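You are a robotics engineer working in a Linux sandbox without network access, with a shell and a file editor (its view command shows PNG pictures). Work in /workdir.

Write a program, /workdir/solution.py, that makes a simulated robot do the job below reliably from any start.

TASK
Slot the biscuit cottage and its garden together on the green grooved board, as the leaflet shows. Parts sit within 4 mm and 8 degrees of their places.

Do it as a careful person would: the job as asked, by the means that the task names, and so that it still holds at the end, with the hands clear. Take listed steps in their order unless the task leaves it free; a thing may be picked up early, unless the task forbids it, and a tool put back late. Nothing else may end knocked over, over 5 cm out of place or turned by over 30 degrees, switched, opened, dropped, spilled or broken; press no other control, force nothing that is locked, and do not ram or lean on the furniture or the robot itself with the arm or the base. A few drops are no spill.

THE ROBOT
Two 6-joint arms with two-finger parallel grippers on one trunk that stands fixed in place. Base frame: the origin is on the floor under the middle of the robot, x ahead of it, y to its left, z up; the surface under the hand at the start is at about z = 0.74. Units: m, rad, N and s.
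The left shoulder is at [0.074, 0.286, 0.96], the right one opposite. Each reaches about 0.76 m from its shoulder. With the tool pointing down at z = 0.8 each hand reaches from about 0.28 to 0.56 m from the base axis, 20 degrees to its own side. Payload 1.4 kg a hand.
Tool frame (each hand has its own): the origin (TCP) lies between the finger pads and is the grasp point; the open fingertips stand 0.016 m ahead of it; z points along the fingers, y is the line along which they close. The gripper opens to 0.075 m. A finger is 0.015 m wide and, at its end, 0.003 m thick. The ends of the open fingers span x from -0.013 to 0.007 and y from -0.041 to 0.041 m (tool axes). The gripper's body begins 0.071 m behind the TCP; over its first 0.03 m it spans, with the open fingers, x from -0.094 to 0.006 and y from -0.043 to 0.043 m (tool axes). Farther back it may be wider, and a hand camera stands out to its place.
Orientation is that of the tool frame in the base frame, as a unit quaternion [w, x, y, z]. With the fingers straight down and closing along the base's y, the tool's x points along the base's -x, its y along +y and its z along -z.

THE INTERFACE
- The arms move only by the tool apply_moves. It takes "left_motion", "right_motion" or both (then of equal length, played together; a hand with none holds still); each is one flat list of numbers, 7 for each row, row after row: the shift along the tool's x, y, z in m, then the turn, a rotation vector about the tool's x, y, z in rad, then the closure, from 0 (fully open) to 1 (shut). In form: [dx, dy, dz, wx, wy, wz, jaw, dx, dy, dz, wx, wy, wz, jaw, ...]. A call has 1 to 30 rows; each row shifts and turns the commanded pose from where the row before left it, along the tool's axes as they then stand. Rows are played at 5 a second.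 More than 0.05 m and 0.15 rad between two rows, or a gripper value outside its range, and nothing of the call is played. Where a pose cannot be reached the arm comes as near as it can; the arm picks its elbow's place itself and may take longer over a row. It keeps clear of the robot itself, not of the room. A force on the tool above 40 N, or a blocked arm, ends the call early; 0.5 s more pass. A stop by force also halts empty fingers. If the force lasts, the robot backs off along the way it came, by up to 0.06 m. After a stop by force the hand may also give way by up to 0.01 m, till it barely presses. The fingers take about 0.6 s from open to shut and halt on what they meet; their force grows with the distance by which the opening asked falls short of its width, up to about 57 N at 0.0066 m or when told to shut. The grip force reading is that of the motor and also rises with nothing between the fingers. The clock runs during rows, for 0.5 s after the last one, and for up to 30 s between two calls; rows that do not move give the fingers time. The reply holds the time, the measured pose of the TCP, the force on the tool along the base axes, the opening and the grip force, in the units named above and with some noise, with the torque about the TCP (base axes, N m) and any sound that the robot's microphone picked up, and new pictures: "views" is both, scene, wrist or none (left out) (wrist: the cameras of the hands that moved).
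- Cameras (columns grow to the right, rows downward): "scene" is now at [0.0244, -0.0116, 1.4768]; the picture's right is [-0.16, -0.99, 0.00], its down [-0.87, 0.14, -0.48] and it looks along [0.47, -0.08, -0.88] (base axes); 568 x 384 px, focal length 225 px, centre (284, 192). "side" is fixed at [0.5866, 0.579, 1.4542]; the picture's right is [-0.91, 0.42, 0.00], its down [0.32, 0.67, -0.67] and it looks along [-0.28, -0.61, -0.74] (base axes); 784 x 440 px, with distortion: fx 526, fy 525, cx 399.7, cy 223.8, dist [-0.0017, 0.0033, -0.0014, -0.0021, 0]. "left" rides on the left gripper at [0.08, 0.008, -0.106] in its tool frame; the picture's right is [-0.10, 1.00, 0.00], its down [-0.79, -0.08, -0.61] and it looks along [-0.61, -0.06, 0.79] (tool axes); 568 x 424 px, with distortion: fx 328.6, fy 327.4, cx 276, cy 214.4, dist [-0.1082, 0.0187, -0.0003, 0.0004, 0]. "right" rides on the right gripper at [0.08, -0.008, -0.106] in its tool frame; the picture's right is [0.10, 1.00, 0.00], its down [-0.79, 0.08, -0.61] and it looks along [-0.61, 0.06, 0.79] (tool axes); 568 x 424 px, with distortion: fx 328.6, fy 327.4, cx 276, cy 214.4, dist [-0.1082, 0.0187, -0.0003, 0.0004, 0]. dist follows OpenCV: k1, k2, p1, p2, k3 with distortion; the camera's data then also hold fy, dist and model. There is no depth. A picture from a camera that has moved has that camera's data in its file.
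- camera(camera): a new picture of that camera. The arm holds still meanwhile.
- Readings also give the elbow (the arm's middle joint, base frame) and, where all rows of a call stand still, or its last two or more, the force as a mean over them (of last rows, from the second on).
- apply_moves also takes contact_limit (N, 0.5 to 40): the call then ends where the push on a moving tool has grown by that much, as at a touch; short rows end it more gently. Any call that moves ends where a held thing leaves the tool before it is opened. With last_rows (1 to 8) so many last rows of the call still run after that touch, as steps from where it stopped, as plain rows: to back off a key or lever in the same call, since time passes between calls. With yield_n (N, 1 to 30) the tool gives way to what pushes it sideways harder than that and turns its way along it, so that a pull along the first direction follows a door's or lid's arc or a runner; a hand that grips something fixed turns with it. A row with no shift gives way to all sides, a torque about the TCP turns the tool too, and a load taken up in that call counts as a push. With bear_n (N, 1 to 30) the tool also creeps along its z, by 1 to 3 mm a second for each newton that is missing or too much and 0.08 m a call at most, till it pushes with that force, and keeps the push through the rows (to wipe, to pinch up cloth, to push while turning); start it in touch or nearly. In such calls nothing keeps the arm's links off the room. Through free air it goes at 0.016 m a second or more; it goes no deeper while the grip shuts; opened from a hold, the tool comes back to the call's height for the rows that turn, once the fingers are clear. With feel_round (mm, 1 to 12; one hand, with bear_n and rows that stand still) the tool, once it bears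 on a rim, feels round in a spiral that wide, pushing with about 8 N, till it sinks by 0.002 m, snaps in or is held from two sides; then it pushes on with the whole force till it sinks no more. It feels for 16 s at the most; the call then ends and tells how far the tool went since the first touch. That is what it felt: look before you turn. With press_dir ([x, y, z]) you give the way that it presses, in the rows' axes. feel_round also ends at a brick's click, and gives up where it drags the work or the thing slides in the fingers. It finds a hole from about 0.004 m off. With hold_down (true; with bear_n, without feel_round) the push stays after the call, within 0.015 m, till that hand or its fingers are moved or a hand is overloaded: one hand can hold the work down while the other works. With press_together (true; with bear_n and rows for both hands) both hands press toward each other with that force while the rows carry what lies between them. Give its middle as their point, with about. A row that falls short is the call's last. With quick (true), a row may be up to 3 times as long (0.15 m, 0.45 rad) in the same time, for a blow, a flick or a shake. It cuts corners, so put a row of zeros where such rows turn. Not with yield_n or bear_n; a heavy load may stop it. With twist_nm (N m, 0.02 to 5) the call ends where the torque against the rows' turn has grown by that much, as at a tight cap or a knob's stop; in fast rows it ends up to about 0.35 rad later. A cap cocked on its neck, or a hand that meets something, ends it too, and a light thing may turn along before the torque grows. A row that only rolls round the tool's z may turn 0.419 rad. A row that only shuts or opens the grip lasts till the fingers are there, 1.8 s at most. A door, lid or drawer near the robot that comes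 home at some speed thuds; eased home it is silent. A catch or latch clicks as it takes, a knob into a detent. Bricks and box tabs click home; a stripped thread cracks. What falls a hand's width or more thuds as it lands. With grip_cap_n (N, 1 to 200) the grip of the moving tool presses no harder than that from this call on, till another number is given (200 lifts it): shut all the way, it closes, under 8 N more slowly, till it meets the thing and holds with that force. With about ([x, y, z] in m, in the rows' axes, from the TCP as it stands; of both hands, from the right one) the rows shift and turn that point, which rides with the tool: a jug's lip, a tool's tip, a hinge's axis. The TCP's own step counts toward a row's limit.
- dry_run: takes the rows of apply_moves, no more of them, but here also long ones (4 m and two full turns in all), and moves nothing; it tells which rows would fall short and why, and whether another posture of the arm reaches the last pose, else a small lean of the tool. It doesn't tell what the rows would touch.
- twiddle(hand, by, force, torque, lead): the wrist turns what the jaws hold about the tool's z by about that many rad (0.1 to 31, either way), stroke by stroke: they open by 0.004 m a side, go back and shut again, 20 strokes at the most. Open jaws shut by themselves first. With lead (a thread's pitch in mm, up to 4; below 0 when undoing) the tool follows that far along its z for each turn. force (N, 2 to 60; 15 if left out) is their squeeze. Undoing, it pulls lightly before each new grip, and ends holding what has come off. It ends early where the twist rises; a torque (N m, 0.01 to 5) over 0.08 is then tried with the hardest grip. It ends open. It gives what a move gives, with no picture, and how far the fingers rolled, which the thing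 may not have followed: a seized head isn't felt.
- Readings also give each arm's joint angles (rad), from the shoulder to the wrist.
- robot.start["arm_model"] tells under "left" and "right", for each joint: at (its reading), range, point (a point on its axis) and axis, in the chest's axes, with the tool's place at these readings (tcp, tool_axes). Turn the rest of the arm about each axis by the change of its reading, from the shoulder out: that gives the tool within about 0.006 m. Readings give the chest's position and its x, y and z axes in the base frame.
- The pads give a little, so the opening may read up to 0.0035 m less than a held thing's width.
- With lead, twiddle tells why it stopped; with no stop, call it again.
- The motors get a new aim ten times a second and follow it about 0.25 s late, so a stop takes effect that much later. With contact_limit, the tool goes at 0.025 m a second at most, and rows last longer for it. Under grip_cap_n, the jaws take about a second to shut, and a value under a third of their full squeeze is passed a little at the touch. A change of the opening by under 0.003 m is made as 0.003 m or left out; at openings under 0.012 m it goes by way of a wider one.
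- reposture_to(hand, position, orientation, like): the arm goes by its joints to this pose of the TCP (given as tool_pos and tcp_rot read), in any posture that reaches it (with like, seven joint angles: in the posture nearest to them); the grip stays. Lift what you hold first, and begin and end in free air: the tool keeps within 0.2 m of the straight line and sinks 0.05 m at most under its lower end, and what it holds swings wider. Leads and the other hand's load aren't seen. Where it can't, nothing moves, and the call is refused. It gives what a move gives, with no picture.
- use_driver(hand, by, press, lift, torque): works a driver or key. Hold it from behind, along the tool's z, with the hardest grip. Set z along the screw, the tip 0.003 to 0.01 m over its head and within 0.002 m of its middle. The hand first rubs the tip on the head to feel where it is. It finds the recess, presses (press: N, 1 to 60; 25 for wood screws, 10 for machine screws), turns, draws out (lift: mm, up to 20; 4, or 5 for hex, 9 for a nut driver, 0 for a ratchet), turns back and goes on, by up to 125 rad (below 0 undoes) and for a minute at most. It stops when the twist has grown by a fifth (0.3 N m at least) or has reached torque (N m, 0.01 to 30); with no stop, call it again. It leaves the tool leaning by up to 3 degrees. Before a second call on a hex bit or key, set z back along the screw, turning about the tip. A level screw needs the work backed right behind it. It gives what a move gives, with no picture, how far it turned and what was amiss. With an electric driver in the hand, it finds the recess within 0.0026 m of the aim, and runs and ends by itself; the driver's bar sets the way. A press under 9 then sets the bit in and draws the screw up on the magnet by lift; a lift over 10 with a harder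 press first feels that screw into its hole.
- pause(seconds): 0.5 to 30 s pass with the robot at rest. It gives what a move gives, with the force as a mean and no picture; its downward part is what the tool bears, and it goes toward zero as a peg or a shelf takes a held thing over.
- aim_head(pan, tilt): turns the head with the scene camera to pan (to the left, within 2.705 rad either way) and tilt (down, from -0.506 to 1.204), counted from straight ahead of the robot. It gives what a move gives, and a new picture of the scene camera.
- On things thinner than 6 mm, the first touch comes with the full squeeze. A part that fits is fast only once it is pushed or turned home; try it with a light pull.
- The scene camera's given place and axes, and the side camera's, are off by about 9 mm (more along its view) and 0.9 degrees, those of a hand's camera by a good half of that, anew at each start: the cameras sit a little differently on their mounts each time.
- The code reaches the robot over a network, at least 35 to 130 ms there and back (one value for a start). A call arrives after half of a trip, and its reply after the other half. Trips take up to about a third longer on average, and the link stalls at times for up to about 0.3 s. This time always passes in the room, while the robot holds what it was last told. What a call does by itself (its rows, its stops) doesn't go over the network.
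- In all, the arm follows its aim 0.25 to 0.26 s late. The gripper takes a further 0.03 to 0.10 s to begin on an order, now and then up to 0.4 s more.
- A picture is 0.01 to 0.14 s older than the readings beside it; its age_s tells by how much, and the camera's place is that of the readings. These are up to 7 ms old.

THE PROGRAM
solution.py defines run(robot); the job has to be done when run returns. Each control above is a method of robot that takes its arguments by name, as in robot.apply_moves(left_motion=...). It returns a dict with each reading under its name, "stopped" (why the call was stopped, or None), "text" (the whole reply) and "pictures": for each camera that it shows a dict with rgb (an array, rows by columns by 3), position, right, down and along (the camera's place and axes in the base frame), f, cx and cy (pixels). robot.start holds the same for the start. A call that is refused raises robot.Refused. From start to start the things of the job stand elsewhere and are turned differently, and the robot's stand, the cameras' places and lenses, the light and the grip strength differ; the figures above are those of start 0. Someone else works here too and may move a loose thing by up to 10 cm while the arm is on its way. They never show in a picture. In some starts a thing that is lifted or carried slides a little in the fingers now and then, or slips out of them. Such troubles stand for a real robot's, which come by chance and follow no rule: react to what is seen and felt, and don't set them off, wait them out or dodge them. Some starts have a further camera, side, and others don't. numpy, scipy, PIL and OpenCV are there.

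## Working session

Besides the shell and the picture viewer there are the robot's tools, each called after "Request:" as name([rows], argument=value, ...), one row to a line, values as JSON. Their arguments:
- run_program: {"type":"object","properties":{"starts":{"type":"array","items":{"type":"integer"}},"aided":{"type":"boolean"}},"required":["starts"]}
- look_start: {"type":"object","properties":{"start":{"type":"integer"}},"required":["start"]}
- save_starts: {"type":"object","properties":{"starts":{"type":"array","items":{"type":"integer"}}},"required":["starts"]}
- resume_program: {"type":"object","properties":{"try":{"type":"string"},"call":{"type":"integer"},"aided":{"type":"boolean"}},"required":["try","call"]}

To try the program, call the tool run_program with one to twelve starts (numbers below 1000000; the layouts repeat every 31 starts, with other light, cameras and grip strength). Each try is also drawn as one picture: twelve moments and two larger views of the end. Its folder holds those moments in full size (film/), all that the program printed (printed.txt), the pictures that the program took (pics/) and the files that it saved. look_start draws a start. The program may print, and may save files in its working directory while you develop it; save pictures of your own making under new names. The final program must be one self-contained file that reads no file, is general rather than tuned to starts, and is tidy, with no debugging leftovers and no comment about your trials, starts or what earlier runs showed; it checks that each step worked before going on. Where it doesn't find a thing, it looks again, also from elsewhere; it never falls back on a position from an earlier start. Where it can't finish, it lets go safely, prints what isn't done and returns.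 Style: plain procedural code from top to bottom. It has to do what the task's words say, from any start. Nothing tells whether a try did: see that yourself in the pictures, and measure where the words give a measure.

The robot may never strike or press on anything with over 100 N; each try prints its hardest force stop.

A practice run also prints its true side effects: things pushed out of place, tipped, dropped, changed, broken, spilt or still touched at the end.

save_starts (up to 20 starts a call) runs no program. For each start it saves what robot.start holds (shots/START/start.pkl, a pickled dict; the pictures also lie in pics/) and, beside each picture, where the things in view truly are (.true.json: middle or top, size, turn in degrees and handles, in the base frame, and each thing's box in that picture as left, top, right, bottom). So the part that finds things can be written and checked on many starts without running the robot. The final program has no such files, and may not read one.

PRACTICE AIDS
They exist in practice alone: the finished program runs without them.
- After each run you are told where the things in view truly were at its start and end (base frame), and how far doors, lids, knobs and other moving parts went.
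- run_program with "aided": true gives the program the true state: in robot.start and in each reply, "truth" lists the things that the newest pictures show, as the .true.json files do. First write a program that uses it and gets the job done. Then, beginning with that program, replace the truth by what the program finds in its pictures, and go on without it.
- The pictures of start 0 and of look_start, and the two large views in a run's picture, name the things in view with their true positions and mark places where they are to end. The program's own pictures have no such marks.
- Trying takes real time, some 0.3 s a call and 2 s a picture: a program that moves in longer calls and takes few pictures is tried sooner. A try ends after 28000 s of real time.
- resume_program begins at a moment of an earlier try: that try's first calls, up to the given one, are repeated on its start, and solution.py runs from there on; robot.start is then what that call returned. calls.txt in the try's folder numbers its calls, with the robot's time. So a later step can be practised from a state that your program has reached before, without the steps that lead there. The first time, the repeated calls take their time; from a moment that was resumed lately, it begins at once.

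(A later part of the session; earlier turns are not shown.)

```bash
cd /workdir; for s in 2 7; do sed -n '/survey/,$p' runs/011_start$s/dev.txt | cut -c1-230 | grep -v "^ *[0-9]* \(roof\|gumdrop\|house\)"; echo; done; grep "board" runs/011_start7/dev.txt | head -12 | cut -c1-100; ls -l --time-style=full-iso runs/011_start*/dev.txt
```

```text
  98 survey True
  98 board [429.8 -12.4 740. ] [ -0.    0.  -93.7]
  98 garden rack [ 475.5 -275.5  740. ] [  0.   -0.  -88.7]
  98 TAKE cleft tree 8 right face-7 at [-11.   0.  58.] tilt 0 cost 0.0 to board [84. 56.] call 43
 101   travel right True [ 0.521 -0.307  0.859] lead [-2.2  0.5  2.1] [-0.1 -0.2  0.4] call 44
 102    pic 17 right garden rack 0.76 rel 3.2 own [ 0.4  0.3 -0. ] [-0. -0.  0.]
 104    reach True [-0.1 -0.1  2.1] [-0.2  0.   0.1] call 47
 105    reach True [-0.7 -1.6  1.9] [ 0.4 -0.1  0.1] call 49
 107    reach True [-0.2 -0.5  1.4] [-0.2 -0.2 -0.2] call 51
 112    reach True [-0.4  0.4 -1.1] [-0.1  0.1  0. ] call 54
 112  took True 0.0073 call 54
 124   travel right True [ 0.48  -0.113  0.826] lead [-0.4  0.2  4.5] [-0.3  0.1 -0.3] call 56
 127    pic 18 right board 0.8 rel 1.3 own [-0.1  0.1 -0. ] [-0. -0.  0.]
 127    pic 18 right cleft tree 8 0.66 rel 1.7 own [ 1.3 -0.2 -0.5] [ 0.1 -0.7 -0. ]
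 137   lower False 24.6/2.0/4 12.7/1.1/3 8.3/1.6/-0 10.9/1.7/-1 11.0/1.1/-1 11.1/0.7/-2 7.5/0.4/3 7.3/0.2/6
 139    reach True [0.5 0.5 2.6] [-0.5  0.4  0.1] call 66
 141    pic 19 right board 0.81 rel 1.1 own [ 0.   0.1 -0. ] [-0. -0.  0.]
 141    pic 19 right cleft tree 8 0.65 rel 0.5 own [-0.4 -0.1 -0. ] [-0.1  0.3  0. ]
 150   lower False 18.6/1.8/-6 17.5/0.9/-3 15.6/0.7/-1 12.1/3.1/3 7.8/0.8/3 7.2/1.9/10 7.4/1.2/14
 153    reach True [0.8 0.2 1.8] [-0.4 -0.   0. ] call 76
 155    pic 20 right board 0.8 rel 0.8 own [-0.  0. -0.] [-0.  0.  0.]
 155    pic 20 right cleft tree 8 0.63 rel 0.2 own [-0.2 -0.  -0. ] [-0.   0.1  0. ]
 165   lower False 19.2/1.4/-5 17.2/1.3/-2 16.8/1.0/1 16.2/1.1/3 13.4/1.0/2 13.4/1.3/3 8.1/1.6/-1 9.0/1.4/-3 7.9/0.7/3 7.3/1.1/7
 168    reach True [-1.3 -0.3 -0.3] [ 0.1  0.1 -0.1] call 88
 170    pic 21 right board 0.82 rel 0.4 own [-0.  0.  0.] [-0. -0.  0.]
 170    pic 21 right cleft tree 8 0.72 rel 0.2 own [-0.1  0.  -0.1] [ 0.   0.1 -0. ]
 179   lower False 21.0/0.7/-3 19.0/1.6/2 15.5/1.4/4 12.4/0.8/2 7.4/1.0/5 7.5/1.0/13 7.4/1.1/16
 183    reach True [ 0.2  0.1 -0.7] [-0.2  0.1 -0. ] call 98
 183  set False cleft tree 8 misfit [21.7  0.2] call 98 t 205.4
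 183 FAILED cleft tree
 185   travel left True [0.256 0.35  0.994] lead [ 2.2 -0.6  0.9] [0.5 0.  0.2] call 99
 190   travel right True [ 0.24  -0.32   0.994] lead [ 2.8 -0.8  0.5] [0.2 0.3 0.4] call 100

  84 survey True
  84 board [470.7 -34.3 740. ] [ -0.    0.  -86.2]
  84 garden rack [ 536.7 -318.7  740. ] [ -0.   -0.  -82.3]
  84 TAKE cleft tree 8 right edge-28 at [-0. -3. 63.] tilt 0 cost 0.9 to board [84. 56.] call 39
  88   travel right True [ 0.568 -0.363  0.851] lead [2.1 1.5 2. ] [-0.3  0.2  0.2] call 41
  90    pic 17 right garden rack 0.79 rel 3.1 own [ 0.4  0.6 -0. ] [ 0.  -0.  -0.1]
  90    reach True [-2.8  0.2 -3.9] [ 0.2 -0.3 -0.3] call 42
  91    reach True [ 2.7 -0.4  1.2] [-0.1  0.1 -0.1] call 43
  92    reach True [ 0.6 -0.4 -0.6] [-0.2  0.1 -0.1] call 44
  97    reach True [ 1.3  0.4 -1.1] [-0.   0.3  0. ] call 47
  97  took True 0.0387 call 47
 101   travel right True [ 0.532 -0.115  0.835] lead [-0.  -0.8  2. ] [ 0.4 -0.   0.5] call 48
 103    pic 18 right board 0.67 rel 1.2 own [-0.   0.1  0. ] [-0.  0.  0.]
 104    pic 18 right cleft tree 8 0.62 rel 5.6 own [ 1.3  2.9 -4.5] [-13.2  -1.6  -2.3]
 116   lower False 17.5/8.8/2 5.8/2.1/-6 12.0/1.8/-6 12.0/0.9/-6 13.1/1.0/-4 15.0/2.2/-1 15.1/1.9/-0 13.7/0.4/-0 8.1/0.4/2 4.2/4.3/6 4.1/4.5/9
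 120    reach True [ 1.3 -0.3 -1. ] [ 0.3  0.5 -0.2] call 61
 121    pic 19 right board 0.67 rel 1.5 own [-0.   0.1 -0. ] [-0.  0.  0.]
 121    pic 19 right cleft tree 8 0.61 rel 5.5 own [-0.2  5.4 -0.3] [ 2.6 -0.1 -0.1]
 128   lower True 20.7/4.6/-7 21.7/5.2/0 15.3/0.3/2 6.9/1.1/2 4.8/3.6/6 3.4/4.8/8 3.3/4.4/11
 132    reach True [ 0.3  0.7 -1.9] [-0.2  0.5 -0. ] call 71
 133    pic 20 right board 0.54 rel 2.4 own [-0.7  0.6 -0. ] [ 0.   0.  -0.4]
 133    pic 20 right cleft tree 8 0.84 rel 2.9 own [-0.6 -1.  -2.7] [-7.3 -0.9 -3.5]
 133  set True cleft tree 8 misfit [4.8 8.2] call 72 t 154.5
 133 TAKE cleft tree 8 right face+42 at [-11.   0.  58.] tilt 0 cost 0.7 to board [84. 56.] call 72
 138   travel right True [ 0.545 -0.099  0.848] lead [-0.5 -0.1 -0.2] [0.1 0.5 0.7] call 74
 139    pic 21 right board 0.56 rel 2.5 own [ 0.5 -0.7  0. ] [ 0.  -0.  -0.1]
 141    reach True [-0.6 -0.4 -0.1] [0.  0.1 0.3] call 77
 143    reach True [10.   2.2 -8.4] [-0.4  1.5 -1.1] call 79
 146    reach True [ 21.3   2.6 -18.7] [-0.8  4.  -1. ] call 82
 152    reach True [-0.1  0.5 -2.2] [-0.4 -0.8 -0.1] call 86
 152  took False 0.0239 call 86
 152 TAKE cleft tree 8 right face+35 at [-11.   0.  58.] tilt 0 cost 0.7 to board [84. 56.] call 86
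 154   travel right True [ 0.542 -0.102  0.852] lead [-0.9  2.3  2.5] [ 0.1 -0.2  0.1] call 87
 155    pic 22 right board 0.61 rel 1.2 own [-0.1 -0.1  0. ] [ 0. -0.  0.]
 156    reach True [ 0.1  0.6 -0.3] [-0.2  0.3 -0.1] call 89
 159    reach True [ 8.   2.8 -9.3] [-0.8  1.7 -0.5] call 91
 162    reach True [ 18.9   3.8 -21.9] [-1.4  4.  -0.8] call 94
 167    reach True [-2.1 -0.5  2.2] [-0.  -1.   0.1] call 98
 167  took False 0.0239 call 98
 168 TAKE cleft tree 8 right face+35 at [-11.   0.  58.] tilt 0 cost 0.7 to board [84. 56.] call 98
 170   travel right True [ 0.542 -0.102  0.849] lead [1.1 1.5 0.5] [0.1 0.5 0. ] call 99
 172    pic 23 right board 0.57 rel 1.1 own [-0.1 -0.   0. ] [ 0. -0.  0.]
 173    reach True [ 0.7  0.8 -0.4] [-0.3 -0.  -0.2] call 101
 175    reach True [ 8.4  1.3 -8.2] [-0.4  1.6 -0.3] call 103
 177    reach True [ 19.    2.9 -21.5] [-1.2  3.9 -1.1] call 106
 183    reach True [-1.5  0.8  0.1] [ 0.1 -0.9  0. ] call 110
 183  took False 0.0239 call 110
 183 FAILED cleft tree
 185   travel left True [0.251 0.346 0.99 ] lead [ 3.1  1.  -0.3] [-0.1  0.4  0.1] call 111
 188   travel right True [ 0.24  -0.32   0.993] lead [ 0.8 -1.  -0.6] [-0.1  0.5 -0.2] call 112

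   6    pic 0 scene board 0.5 rel 0.0 own [0. 0. 0.] [0. 0. 0.]
  20    pic 1 left  board 0.83 rel 12.3 own [3.6 1.2 0. ] [-0.   0.  -2.3]
  23    pic 2 left  board 0.88 rel 3.5 own [-0.6  0.1  0. ] [-0.  -0.   0.7]
  26    pic 3 left  board 0.84 rel 5.5 own [-1.4 -0.4 -0. ] [-0. -0.  0.]
  29    pic 4 left  board 0.85 rel 4.8 own [0.3 0.1 0. ] [-0.  -0.  -0.1]
  32    pic 5 left  board 0.86 rel 1.8 own [-0.1  0.2  0. ] [-0.  -0.  -0.1]
  42    pic 6 right board 0.29 rel 0.0 own [0. 0. 0.] [0. 0. 0.]
  46    pic 7 right board 0.8 rel 13.2 own [-0.4 -0.8  0. ] [-0.  -0.  -0.2]
  50    pic 8 right board 0.81 rel 5.8 own [ 0.1  1.  -0. ] [-0.   0.   0.2]
  53    pic 9 right board 0.8 rel 5.7 own [ 0.7 -2.1 -0. ] [ 0.   0.  -0.3]
  56    pic 10 right board 0.75 rel 3.7 own [ 0.4 -1.3  0. ] [-0.   0.  -0.2]
  84 board [470.7 -34.3 740. ] [ -0.    0.  -86.2]
-rw-r--r-- 1 agent agent 6206 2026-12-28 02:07:48.941748558 +0000 runs/011_start2/dev.txt
-rw-r--r-- 1 agent agent 7382 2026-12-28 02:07:47.433282808 +0000 runs/011_start7/dev.txt
```

```bash
cd /workdir && ls && wc -l src/*.py
```

```text
__pycache__
armcal.pkl
armcal.py
armcal2.py
boardba.py
boardfit.py
core.py
core_old.py
dev2.py
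dev3.py
devlib.py
devrun.py
devw.py
ed.py
fake.py
fing0.py
kin.py
kinfit.py
lib0.py
pics
plantest.py
rackba.py
reach0.py
rect0.py
rect1.py
runs
shots
solution.py
src
src_old
start0
t.py
t2.py
v
   56 src/a_head.py
  153 src/b_solids.py
   70 src/c_shapes.py
   83 src/d_arm.py
  169 src/e_vision.py
  187 src/f_world.py
  224 src/g_plan.py
  146 src/h_move.py
  174 src/i_look.py
  180 src/j_job.py
 1442 total
```

```bash
cd /workdir && cat src/a_head.py src/b_solids.py src/c_shapes.py src/d_arm.py
```

```text
"""Slots the biscuit cottage and its garden together on the grooved board."""
import cv2
import numpy as np
from scipy.spatial import ConvexHull, cKDTree
from scipy.spatial.transform import Rotation

MM = 0.001
DEG = np.pi / 180
TABLE_Z = 0.74
HANDS = ("left", "right")


# ---------------------------------------------------------------- poses (4 x 4)

def shift(x=0.0, y=0.0, z=0.0):
    pose = np.eye(4)
    pose[:3, 3] = x, y, z
    return pose


def turn(x=0.0, y=0.0, z=0.0):
    pose = np.eye(4)
    pose[:3, :3] = cv2.Rodrigues(np.array([x, y, z], float))[0]
    return pose


def from_six(six):
    return shift(*six[:3]) @ turn(*six[3:])


def to_six(pose):
    return np.r_[pose[:3, 3], Rotation.from_matrix(pose[:3, :3]).as_rotvec()]


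def inv(pose):
    back = np.eye(4)
    back[:3, :3] = pose[:3, :3].T
    back[:3, 3] = -pose[:3, :3].T @ pose[:3, 3]
    return back


def carry(pose, points):
    return points @ pose[:3, :3].T + pose[:3, 3]


def adjoint(pose):
    """Takes a small motion (shift, turn) from the pose's own axes to the outer ones."""
    matrix = np.kron(np.eye(2), pose[:3, :3])
    matrix[:3, 3:] = np.cross(pose[:3, 3], pose[:3, :3].T).T
    return matrix


def unit(vectors):
    return vectors / np.maximum(np.linalg.norm(vectors, axis=-1, keepdims=True), 1e-12)


# ---------------------------------------------------------------- solids

PAINTS = {
    "mat": (215, 210, 200), "rack": (205, 204, 200), "lawn": (140, 185, 115),
    "rail": (165, 215, 135), "pond": (65, 175, 170), "path": (230, 212, 175),
    "biscuit": (170, 105, 55), "leaf": (115, 160, 60), "fir": (45, 105, 60),
    "red": (190, 45, 45), "yellow": (205, 175, 55), "pink": (228, 140, 155),
    "finger": (55, 55, 55),
}
PAINT = {name: i for i, name in enumerate(PAINTS)}
RGB = np.array(list(PAINTS.values()), float)
UPRIGHT = turn(x=90 * DEG)


def rectangle(x, y, length, width):
    return np.array([(-1, -1), (1, -1), (1, 1), (-1, 1)]) * (length / 2, width / 2) + (x, y)


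def ellipse(x, y, a, b, count=36):
    angle = np.arange(count) * 2 * np.pi / count
    return np.c_[x + a * np.cos(angle), y + b * np.sin(angle)]


def mirrored(half):
    """The whole outline from its right half, listed from the foot to the top."""
    half = np.array(half, float)
    return np.r_[half, half[half[:, 0] > 0][::-1] * (-1, 1)]


def spaced(a, b, step):
    count = max(1, round(np.linalg.norm(b - a) / step))
    return a + (b - a) * ((np.arange(count)[:, None] + 0.5) / count)


def within_outline(a, b, uv):
    u, v = uv[:, :1], uv[:, 1:2]
    slope = (b[:, 0] - a[:, 0]) / (b[:, 1] - a[:, 1] + 1e-15)
    crossed = ((a[:, 1] > v) != (b[:, 1] > v)) & (u < a[:, 0] + (v - a[:, 1]) * slope)
    return crossed.sum(1) % 2 == 1


def prism(loops, low, high, face, side, frame=np.eye(4), step=3.0):
    """An outline (anticlockwise, then holes clockwise; mm) drawn out from low to high.

    Its edge points are what pictures are matched with; its skin is what the hands keep clear of."""
    loops = [np.array(loop, float) * MM for loop in loops]
    low, high, step = low * MM, high * MM, step * MM
    a = np.concatenate(loops)
    b = np.concatenate([np.roll(loop, -1, 0) for loop in loops])
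    way = unit(b - a)
    before = unit(a - np.concatenate([np.roll(loop, 1, 0) for loop in loops]))
    levels = (low, high) if high - low > MM else (high,)
    lines = [(np.r_[p, z], np.r_[q, z]) for p, q in zip(a, b) for z in levels]
    lines += [(np.r_[p, low], np.r_[p, high]) for p in a[(way * before).sum(1) < 0.85] if len(levels) == 2]
    runs = [spaced(p, q, step) for p, q in lines]
    tangents = np.concatenate([np.tile(unit(q - p), (len(run), 1)) for run, (p, q) in zip(runs, lines)])
    points = np.concatenate(runs)
    grid = np.mgrid[a[:, 0].min():a[:, 0].max():0.004, a[:, 1].min():a[:, 1].max():0.004].reshape(2, -1).T
    grid = grid[within_outline(a, b, grid)]
    skin = np.concatenate([points] + [np.c_[grid, np.full(len(grid), z)] for z in levels])
    return {"frame": frame, "a": a, "b": b, "out": np.c_[way[:, 1], -way[:, 0]],
            "box": np.array([np.r_[a.min(0), low], np.r_[a.max(0), high]]),
            "face": PAINT[face], "side": PAINT[side], "skin": carry(frame, skin),
            "points": carry(frame, points), "tangents": tangents @ frame[:3, :3].T, "normals": 0 * points}


def lump(corners, paint, step):
    """The convex body round these corners (mm), with a skin of points this far apart."""
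    corners = np.array(corners, float) * MM
    hull = ConvexHull(corners)
    skin = np.concatenate([spaced(p, c, step * MM / 2) for a, b, c in corners[hull.simplices]
                           for p in spaced(a, b, step * MM / 2)])
    skin = np.r_[corners, skin]
    skin = skin[np.unique(np.round(skin / (step * MM)), axis=0, return_index=True)[1]]
    none = np.zeros((0, 3))
    return {"frame": np.eye(4), "planes": np.unique(hull.equations.round(7), axis=0), "face": PAINT[paint],
            "box": np.array([corners.min(0), corners.max(0)]), "skin": skin, "pad": (0.6 * step - 1.8) * MM,
            "points": none, "tangents": none, "normals": none}


def dome(profile, paint):
    """A round body from its (radius, height) profile; its outline in a picture depends on the view."""
    profile = np.array(profile, float)
    solid = lump([(x, y, z) for radius, z in profile for x, y in ellipse(0, 0, radius, radius, 20)], paint, 4)
    ring = ellipse(0, 0, 1, 1, 30)
    points = [np.c_[ring * profile[0, 0], np.zeros(len(ring))]]
    tangents, normals = [np.c_[ring[:, ::-1] * (-1, 1), np.zeros(len(ring))]], [0 * points[0]]
    for a, b in zip(profile, profile[1:]):
        up, out = unit(b - a) * (-1, 1)
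        for radius, z in spaced(a, b, 2.5):
            points.append(np.c_[ring * radius, np.full(len(ring), z)])
            normals.append(np.c_[ring * out, np.full(len(ring), up)])
            tangents.append(0 * points[0])
    return dict(solid, points=np.concatenate(points) * MM, tangents=np.concatenate(tangents),
                normals=np.concatenate(normals))


def hit_prism(solid, eye, rays):
    a, b, out = solid["a"], solid["b"], solid["out"]
    low, high = solid["box"][:, 2]
    front = ((eye[:2] - a) * out).sum(1)
    rate = rays[:, :2] @ out.T
    far = -front / np.minimum(rate, -1e-12)
    along = ((eye[:2] - a) * (b - a)).sum(1) + far * (rays[:, :2] @ (b - a).T)
    level = eye[2] + far * rays[:, 2:]
    met = (front > 0) & (along >= 0) & (along <= ((b - a) ** 2).sum(1)) & (level >= low) & (level <= high)
    far = np.where(met & (rate < 0), far, np.inf)
    normal = np.c_[out[far.argmin(1)], np.zeros(len(rays))]
    far = far.min(1)
    paint = np.full(len(rays), solid["side"])
    if not low <= eye[2] <= high:
        cap = (np.clip(eye[2], low, high) - eye[2]) / rays[:, 2]
        met = (cap > 0) & within_outline(a, b, eye[:2] + cap[:, None] * rays[:, :2])
        far[met], paint[met], normal[met] = cap[met], solid["face"], (0, 0, np.sign(eye[2] - high))
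    return far, paint, normal


def hit_lump(solid, eye, rays):
    planes = solid["planes"]
    rate = rays @ planes[:, :3].T + 1e-15
    far = -(planes[:, :3] @ eye + planes[:, 3]) / rate
    enter = np.where(rate < 0, far, -np.inf)
    leave = np.where(rate > 0, far, np.inf).min(1)
    far = np.where((enter.max(1) < leave) & (leave > 0), enter.max(1), np.inf)
    return far, np.full(len(rays), solid["face"]), planes[enter.argmax(1), :3]


def cast(bodies, eye, rays):
    """Distance, paint, surface normal and body number of what each ray meets first."""
    far = np.where(rays[:, 2] < 0, (TABLE_Z - 0.01 - eye[2]) / np.minimum(rays[:, 2], -1e-9), 9.0)
    paint = np.full(len(rays), PAINT["mat"])
    normal = np.tile((0.0, 0.0, 1.0), (len(rays), 1))
    owner = np.full(len(rays), -1)
    for number, body in enumerate(bodies):
        for solid in body["solids"]:
            frame = body["pose"] @ solid["frame"]
            start = carry(inv(frame), eye)
            to_middle = frame[:3, :3] @ (solid["box"].mean(0) - start)
            radius = np.linalg.norm(solid["box"][1] - solid["box"][0]) / 2
            near = np.flatnonzero(to_middle @ to_middle - (rays @ to_middle) ** 2 < radius ** 2)
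            local = rays[near] @ frame[:3, :3] + 1e-15
            slabs = (solid["box"][:, None] + [[[-1e-6]], [[1e-6]]] - start) / local
            inside = slabs.min(0).max(1) < slabs.max(0).min(1)
            if inside.any():
                near = near[inside]
                t, p, n = (hit_lump if "planes" in solid else hit_prism)(solid, start, local[inside])
                first = t < far[near]
                near = near[first]
                far[near], paint[near], owner[near] = t[first], p[first], number
                normal[near] = n[first] @ frame[:3, :3].T
    return far, paint, normal, owner


# ---------------------------------------------------------------- the kit (mm)
# A standing biscuit has x along it, y through it and z up from the middle of its foot.

LAWN_TOP, RACK_TOP, RAIL = 5, 8, 9
SLOPE = np.arctan2(38, 56)
SLOPE_FRAME = shift(z=100 * MM) @ turn(y=SLOPE) @ shift(x=42.5 * MM)
TAB = carry(SLOPE_FRAME, np.array([(7, 0, 0), (7, 0, 9), (4, 0, 13), (-4, 0, 13), (-7, 0, 9), (-7, 0, 0)]) * MM)
TIERS = [(34, 0), (34, 10), (36, 18), (23, 36), (29, 36), (17, 58), (21.5, 58)]
HALF_OUTLINES = {
    "wall": [(54, 0), (54, 60), (41.6, 60), (39.6, 57), (39.6, 30.5), (30.4, 30.5), (30.4, 57), (28.4, 60)],
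    "gable": [(27, 0), (27, 11), (31.4, 17), (31.4, 31), (40.6, 31), (40.6, 17), (45, 11), (45, 0), (56, 0), (56, 62),
              *(TAB[:, ::2] / MM), (3.8, 97.4), (3.8, 115.5), (2.3, 118)],
    "cleft tree": TIERS + [(13, 72), (6.6, 72), (4.6, 69), (4.6, 38)],
    "pointed tree": [(4.6, 39), (4.6, 17), (9, 11), (9, 0)] + TIERS + [(0, 90)],
    "toadstool": [(11, 0), (11, 10), (9, 24), (22, 24), (20.3, 33.2), (15.6, 41), (8.4, 46.2), (0, 48)],
    "frog": [(22, 0), (22, 11), (27, 19.5), (19, 26.5), (21, 38.5), (18.5, 50), (14, 54), (8.5, 53.5), (4, 48.5),
             (0, 47.5)],
    "gate": [(22, 0), (22, 30), (20.3, 36.1), (15.6, 41.3), (8.4, 44.8), (0, 46)],
    "fence": [(34, 0), (34, 30), (25.5, 38), (17, 30), (8.5, 38), (0, 30)],
}
ICING = {"cleft tree": "leaf", "pointed tree": "fir", "toadstool": "red", "frog": "leaf", "gate": "yellow"}
GROOVE_LENGTH = {"wall": 115.1, "gable": 121, "cleft tree": 79.4, "pointed tree": 78, "toadstool": 29.2,
                 "frog": 51.3, "gate": 51.3, "fence": 75.2}

# Kind, x, y and heading in degrees of each groove.
BOARD_GROOVES = [("cleft tree", 84.3, 55.5, 0), ("wall", -81, 35.5, 90), ("wall", -9, 35.5, 90),
                 ("toadstool", -85, -52.5, 0), ("frog", 62, -34.5, 0), ("gate", 0, -91.5, 0),
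                 ("fence", -132, -39.5, 90), ("fence", 132, -39.5, 90), ("fence", -72, -91.5, 0), ("fence", 72, -91.5, 0)]
RACK_GROOVES = {
    "house rack": [("wall", 0, -63, 0), ("wall", 0, -21, 0), ("gable", 0, 21, 0), ("gable", 0, 63, 0)],
    "garden rack": [("fence", -46, -90, 0), ("fence", 46, -90, 0), ("fence", -46, -45, 0), ("fence", 46, -45, 0),
                    ("gate", -46, 0, 0), ("toadstool", 46, 0, 0), ("frog", -46, 45, 0), ("cleft tree", 46, 45, 0),
                    ("pointed tree", -46, 90, 0)],
}
PATH = [(-54, -5.5), (-45.7, -43.6), (-14.2, -65.1), (-8.6, -95), (9.9, -93), (2.3, -54.6), (-30, -32.6), (-36.6, -1.7)]


def spot(x, y, z, heading):
    return shift(x * MM, y * MM, z * MM) @ turn(z=heading * DEG)


def grooved_plate(length, width, top, grooves, paint, rail_paint):
    return [prism([rectangle(0, 0, length, width)], 0, top, paint, paint, step=4)] + [
        prism([rectangle(0, 0, GROOVE_LENGTH[kind], 14.7)], 0, RAIL, rail_paint, paint, spot(x, y, top, heading), 4)
        for kind, x, y, heading in grooves]


SHAPES = {kind: [prism([mirrored(half)], -4, 4, ICING.get(kind, "biscuit"), "biscuit", UPRIGHT, 2.5)]
          for kind, half in HALF_OUTLINES.items()}
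SHAPES["roof"] = [prism([rectangle(0, 0, 112, 58), rectangle(-35, 0, 10, 15.6)[::-1], rectangle(35, 0, 10, 15.6)[::-1]],
                        0, 8, "pink", "biscuit")]
SHAPES["gumdrop"] = [dome([(12.2, 0), (12.1, 5), (11.7, 10), (10.5, 14.5), (8.7, 18.5), (5, 21.2), (1, 22)], "red")]
SHAPES["house rack"] = grooved_plate(132, 160, RACK_TOP, RACK_GROOVES["house rack"], "rack", "rack")
SHAPES["garden rack"] = grooved_plate(182, 216, RACK_TOP, RACK_GROOVES["garden rack"], "rack", "rack")
SHAPES["board"] = grooved_plate(290, 215, LAWN_TOP, BOARD_GROOVES, "lawn", "rail") + [
    prism([ellipse(65.4, -43.5, 42.2, 33.5, 60)], LAWN_TOP, LAWN_TOP + 0.05, "pond", "pond"),
    prism([PATH], LAWN_TOP, LAWN_TOP + 0.05, "path", "path")]
SKINS = {kind: np.concatenate([solid["skin"] for solid in solids]) for kind, solids in SHAPES.items()}

# Where the parts belong in the board's frame, and the order of the leaflet's steps.
HOUSE = spot(-45, 35.5, LAWN_TOP, 0)
PLACES = {kind: [spot(x, y, LAWN_TOP, heading) for k, x, y, heading in BOARD_GROOVES if k == kind]
          for kind, *_ in BOARD_GROOVES}
PLACES["pointed tree"] = [PLACES["cleft tree"][0] @ turn(z=90 * DEG)]
PLACES["gable"] = [HOUSE @ shift(y=y * MM) for y in (-35, 35)]
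PLACES["roof"] = [HOUSE @ turn(z=side) @ SLOPE_FRAME @ turn(z=90 * DEG) for side in (0, np.pi)]
PLACES["gumdrop"] = [gable @ shift(z=101 * MM) for gable in PLACES["gable"]]
ORDER = ["cleft tree", "wall", "pointed tree", "gable", "roof", "toadstool", "frog", "gumdrop", "gate", "fence"]


# ---------------------------------------------------------------- the arms' geometry

SHOULDER = {"left": shift(0.06, 0.3, 0.96), "right": shift(0.06, -0.3, 0.96)}
UPPER, FORE, KINK, WRIST, HAND, CRANK, OUTSET = 0.264, 0.2522, 0.2402, 0.074, 0.1663, 0.044, 0.02
JOINT_AXES = (2, 1, 1, 1, 2, 2)
JOINT_LOW = np.array([-2.5, -1.536, 0.45, -1.536, -1.536, -2.059])
JOINT_HIGH = np.array([2.5, 2.059, 3.054, 1.536, 1.536, 2.059])
DOWN = turn(y=np.pi)
FULL_OPENING, FINGERTIP = 0.075, 0.015


def box_corners(xs, ys, zs):
    return [(x, y, z) for x in xs for y in ys for z in zs]


def finger(side):
    """One finger, from its inner face outward; each section is (z, x of its back, thickness)."""
    sections = [[(x, side * y, z) for x in (back, 6) for y in (0, thickness)]
                for z, back, thickness in ((15, -7, 3), (-15, -33, 9), (-37, -57, 18), (-53, -96, 28), (-72, -96, 28))]
    return [lump(sections[0] + sections[1], "finger", 3), lump(sections[1] + sections[2], "finger", 6),
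            lump(sections[2] + sections[3] + sections[4], "finger", 10)]


FINGERS = {side: finger(side) for side in (-1, 1)}
PALM = [lump(box_corners((-96, 6), (-45, 45), (-100, -62)), "finger", 12),
        lump([(x, y, z) for x, y in ellipse(-44, 0, 33, 33, 8) for z in (-100, -205)], "finger", 16)]
HAND_CAMERA = [lump(box_corners((66, 110), (-26, 26), (-138, -96)), "finger", 12),
               lump(box_corners((-10, 66), (-10, 10), (-132, -114)), "finger", 14)]
LINKS = {2: [lump([(x, y, z + 0.245 * x) for x in (0, 245) for y, z in ellipse(0, 0, 42, 42, 6)], "finger", 30)],
         3: [lump(box_corners((-35, 110), (-36, 36), (-40, 75)), "finger", 24)]}


def joints_for(shoulder, tool):
    """The six joint angles (elbow up) for this tool pose; a pose out of reach gives a straight elbow."""
    x_axis, z_axis = tool[:3, 0], tool[:3, 2]
    wrist = tool[:3, 3] - CRANK * x_axis - HAND * z_axis - shoulder[:3, 3]
    pan = np.arctan2(wrist[1], wrist[0])
    outward, aside = np.array([np.cos(pan), np.sin(pan), 0]), np.array([-np.sin(pan), np.cos(pan), 0])
    pitch = np.arctan2(-z_axis[2], z_axis @ outward)
    out = np.hypot(wrist[0], wrist[1]) - OUTSET - WRIST * np.cos(pitch)
    up = wrist[2] + WRIST * np.sin(pitch)
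    span = np.hypot(out, up)
    lift = np.arctan2(out, up) - np.arccos(min((UPPER ** 2 + span ** 2 - FORE ** 2) / (2 * UPPER * span), 1))
    elbow = KINK + np.arccos(np.clip((span ** 2 - UPPER ** 2 - FORE ** 2) / (2 * UPPER * FORE), -1, 1))
    x_unrolled = -np.sin(pitch) * outward - (0, 0, np.cos(pitch))
    y_unrolled = z_axis[[1, 2, 0]] * x_unrolled[[2, 0, 1]] - z_axis[[2, 0, 1]] * x_unrolled[[1, 2, 0]]
    roll = np.arctan2(y_unrolled @ x_axis, x_unrolled @ x_axis)
    yaw = np.arcsin(np.clip(z_axis @ aside, -1, 1))
    return np.array([pan, lift, elbow, pitch - lift - elbow + np.pi / 2, yaw, roll])


def leeway(joints):
    """How far the joints stay from the ends of their ranges (rad)."""
    return min((joints - JOINT_LOW).min(), (JOINT_HIGH - joints).min())


def links_at(shoulder, joints):
    """The frames of the six joints, and last the tool's."""
    pan, lift, elbow, pitch, yaw, roll = joints
    frames = [shoulder @ turn(z=pan)]
    for step in (shift(x=OUTSET) @ turn(y=lift),
                 shift(z=UPPER) @ turn(y=elbow - np.pi / 2),
                 shift(x=FORE * np.cos(KINK), z=FORE * np.sin(KINK)) @ turn(y=pitch),
                 shift(x=WRIST) @ turn(z=yaw),
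                 turn(y=np.pi / 2) @ turn(z=roll),
                 shift(x=CRANK, z=HAND)):
        frames.append(frames[-1] @ step)
    return frames


def arm_bodies(shoulder, joints, opening):
    """The fingers, palm, wrist, forearm and (last) camera as bodies."""
    links = links_at(shoulder, joints)
    return ([{"pose": links[-1] @ shift(y=side * opening / 2), "solids": FINGERS[side]} for side in (-1, 1)]
            + [{"pose": links[-1], "solids": PALM}]
            + [{"pose": links[number], "solids": solids} for number, solids in LINKS.items()]
            + [{"pose": links[-1], "solids": HAND_CAMERA}])


def skin_of(bodies):
    return np.concatenate([carry(body["pose"], solid["skin"]) for body in bodies for solid in body["solids"]])
```

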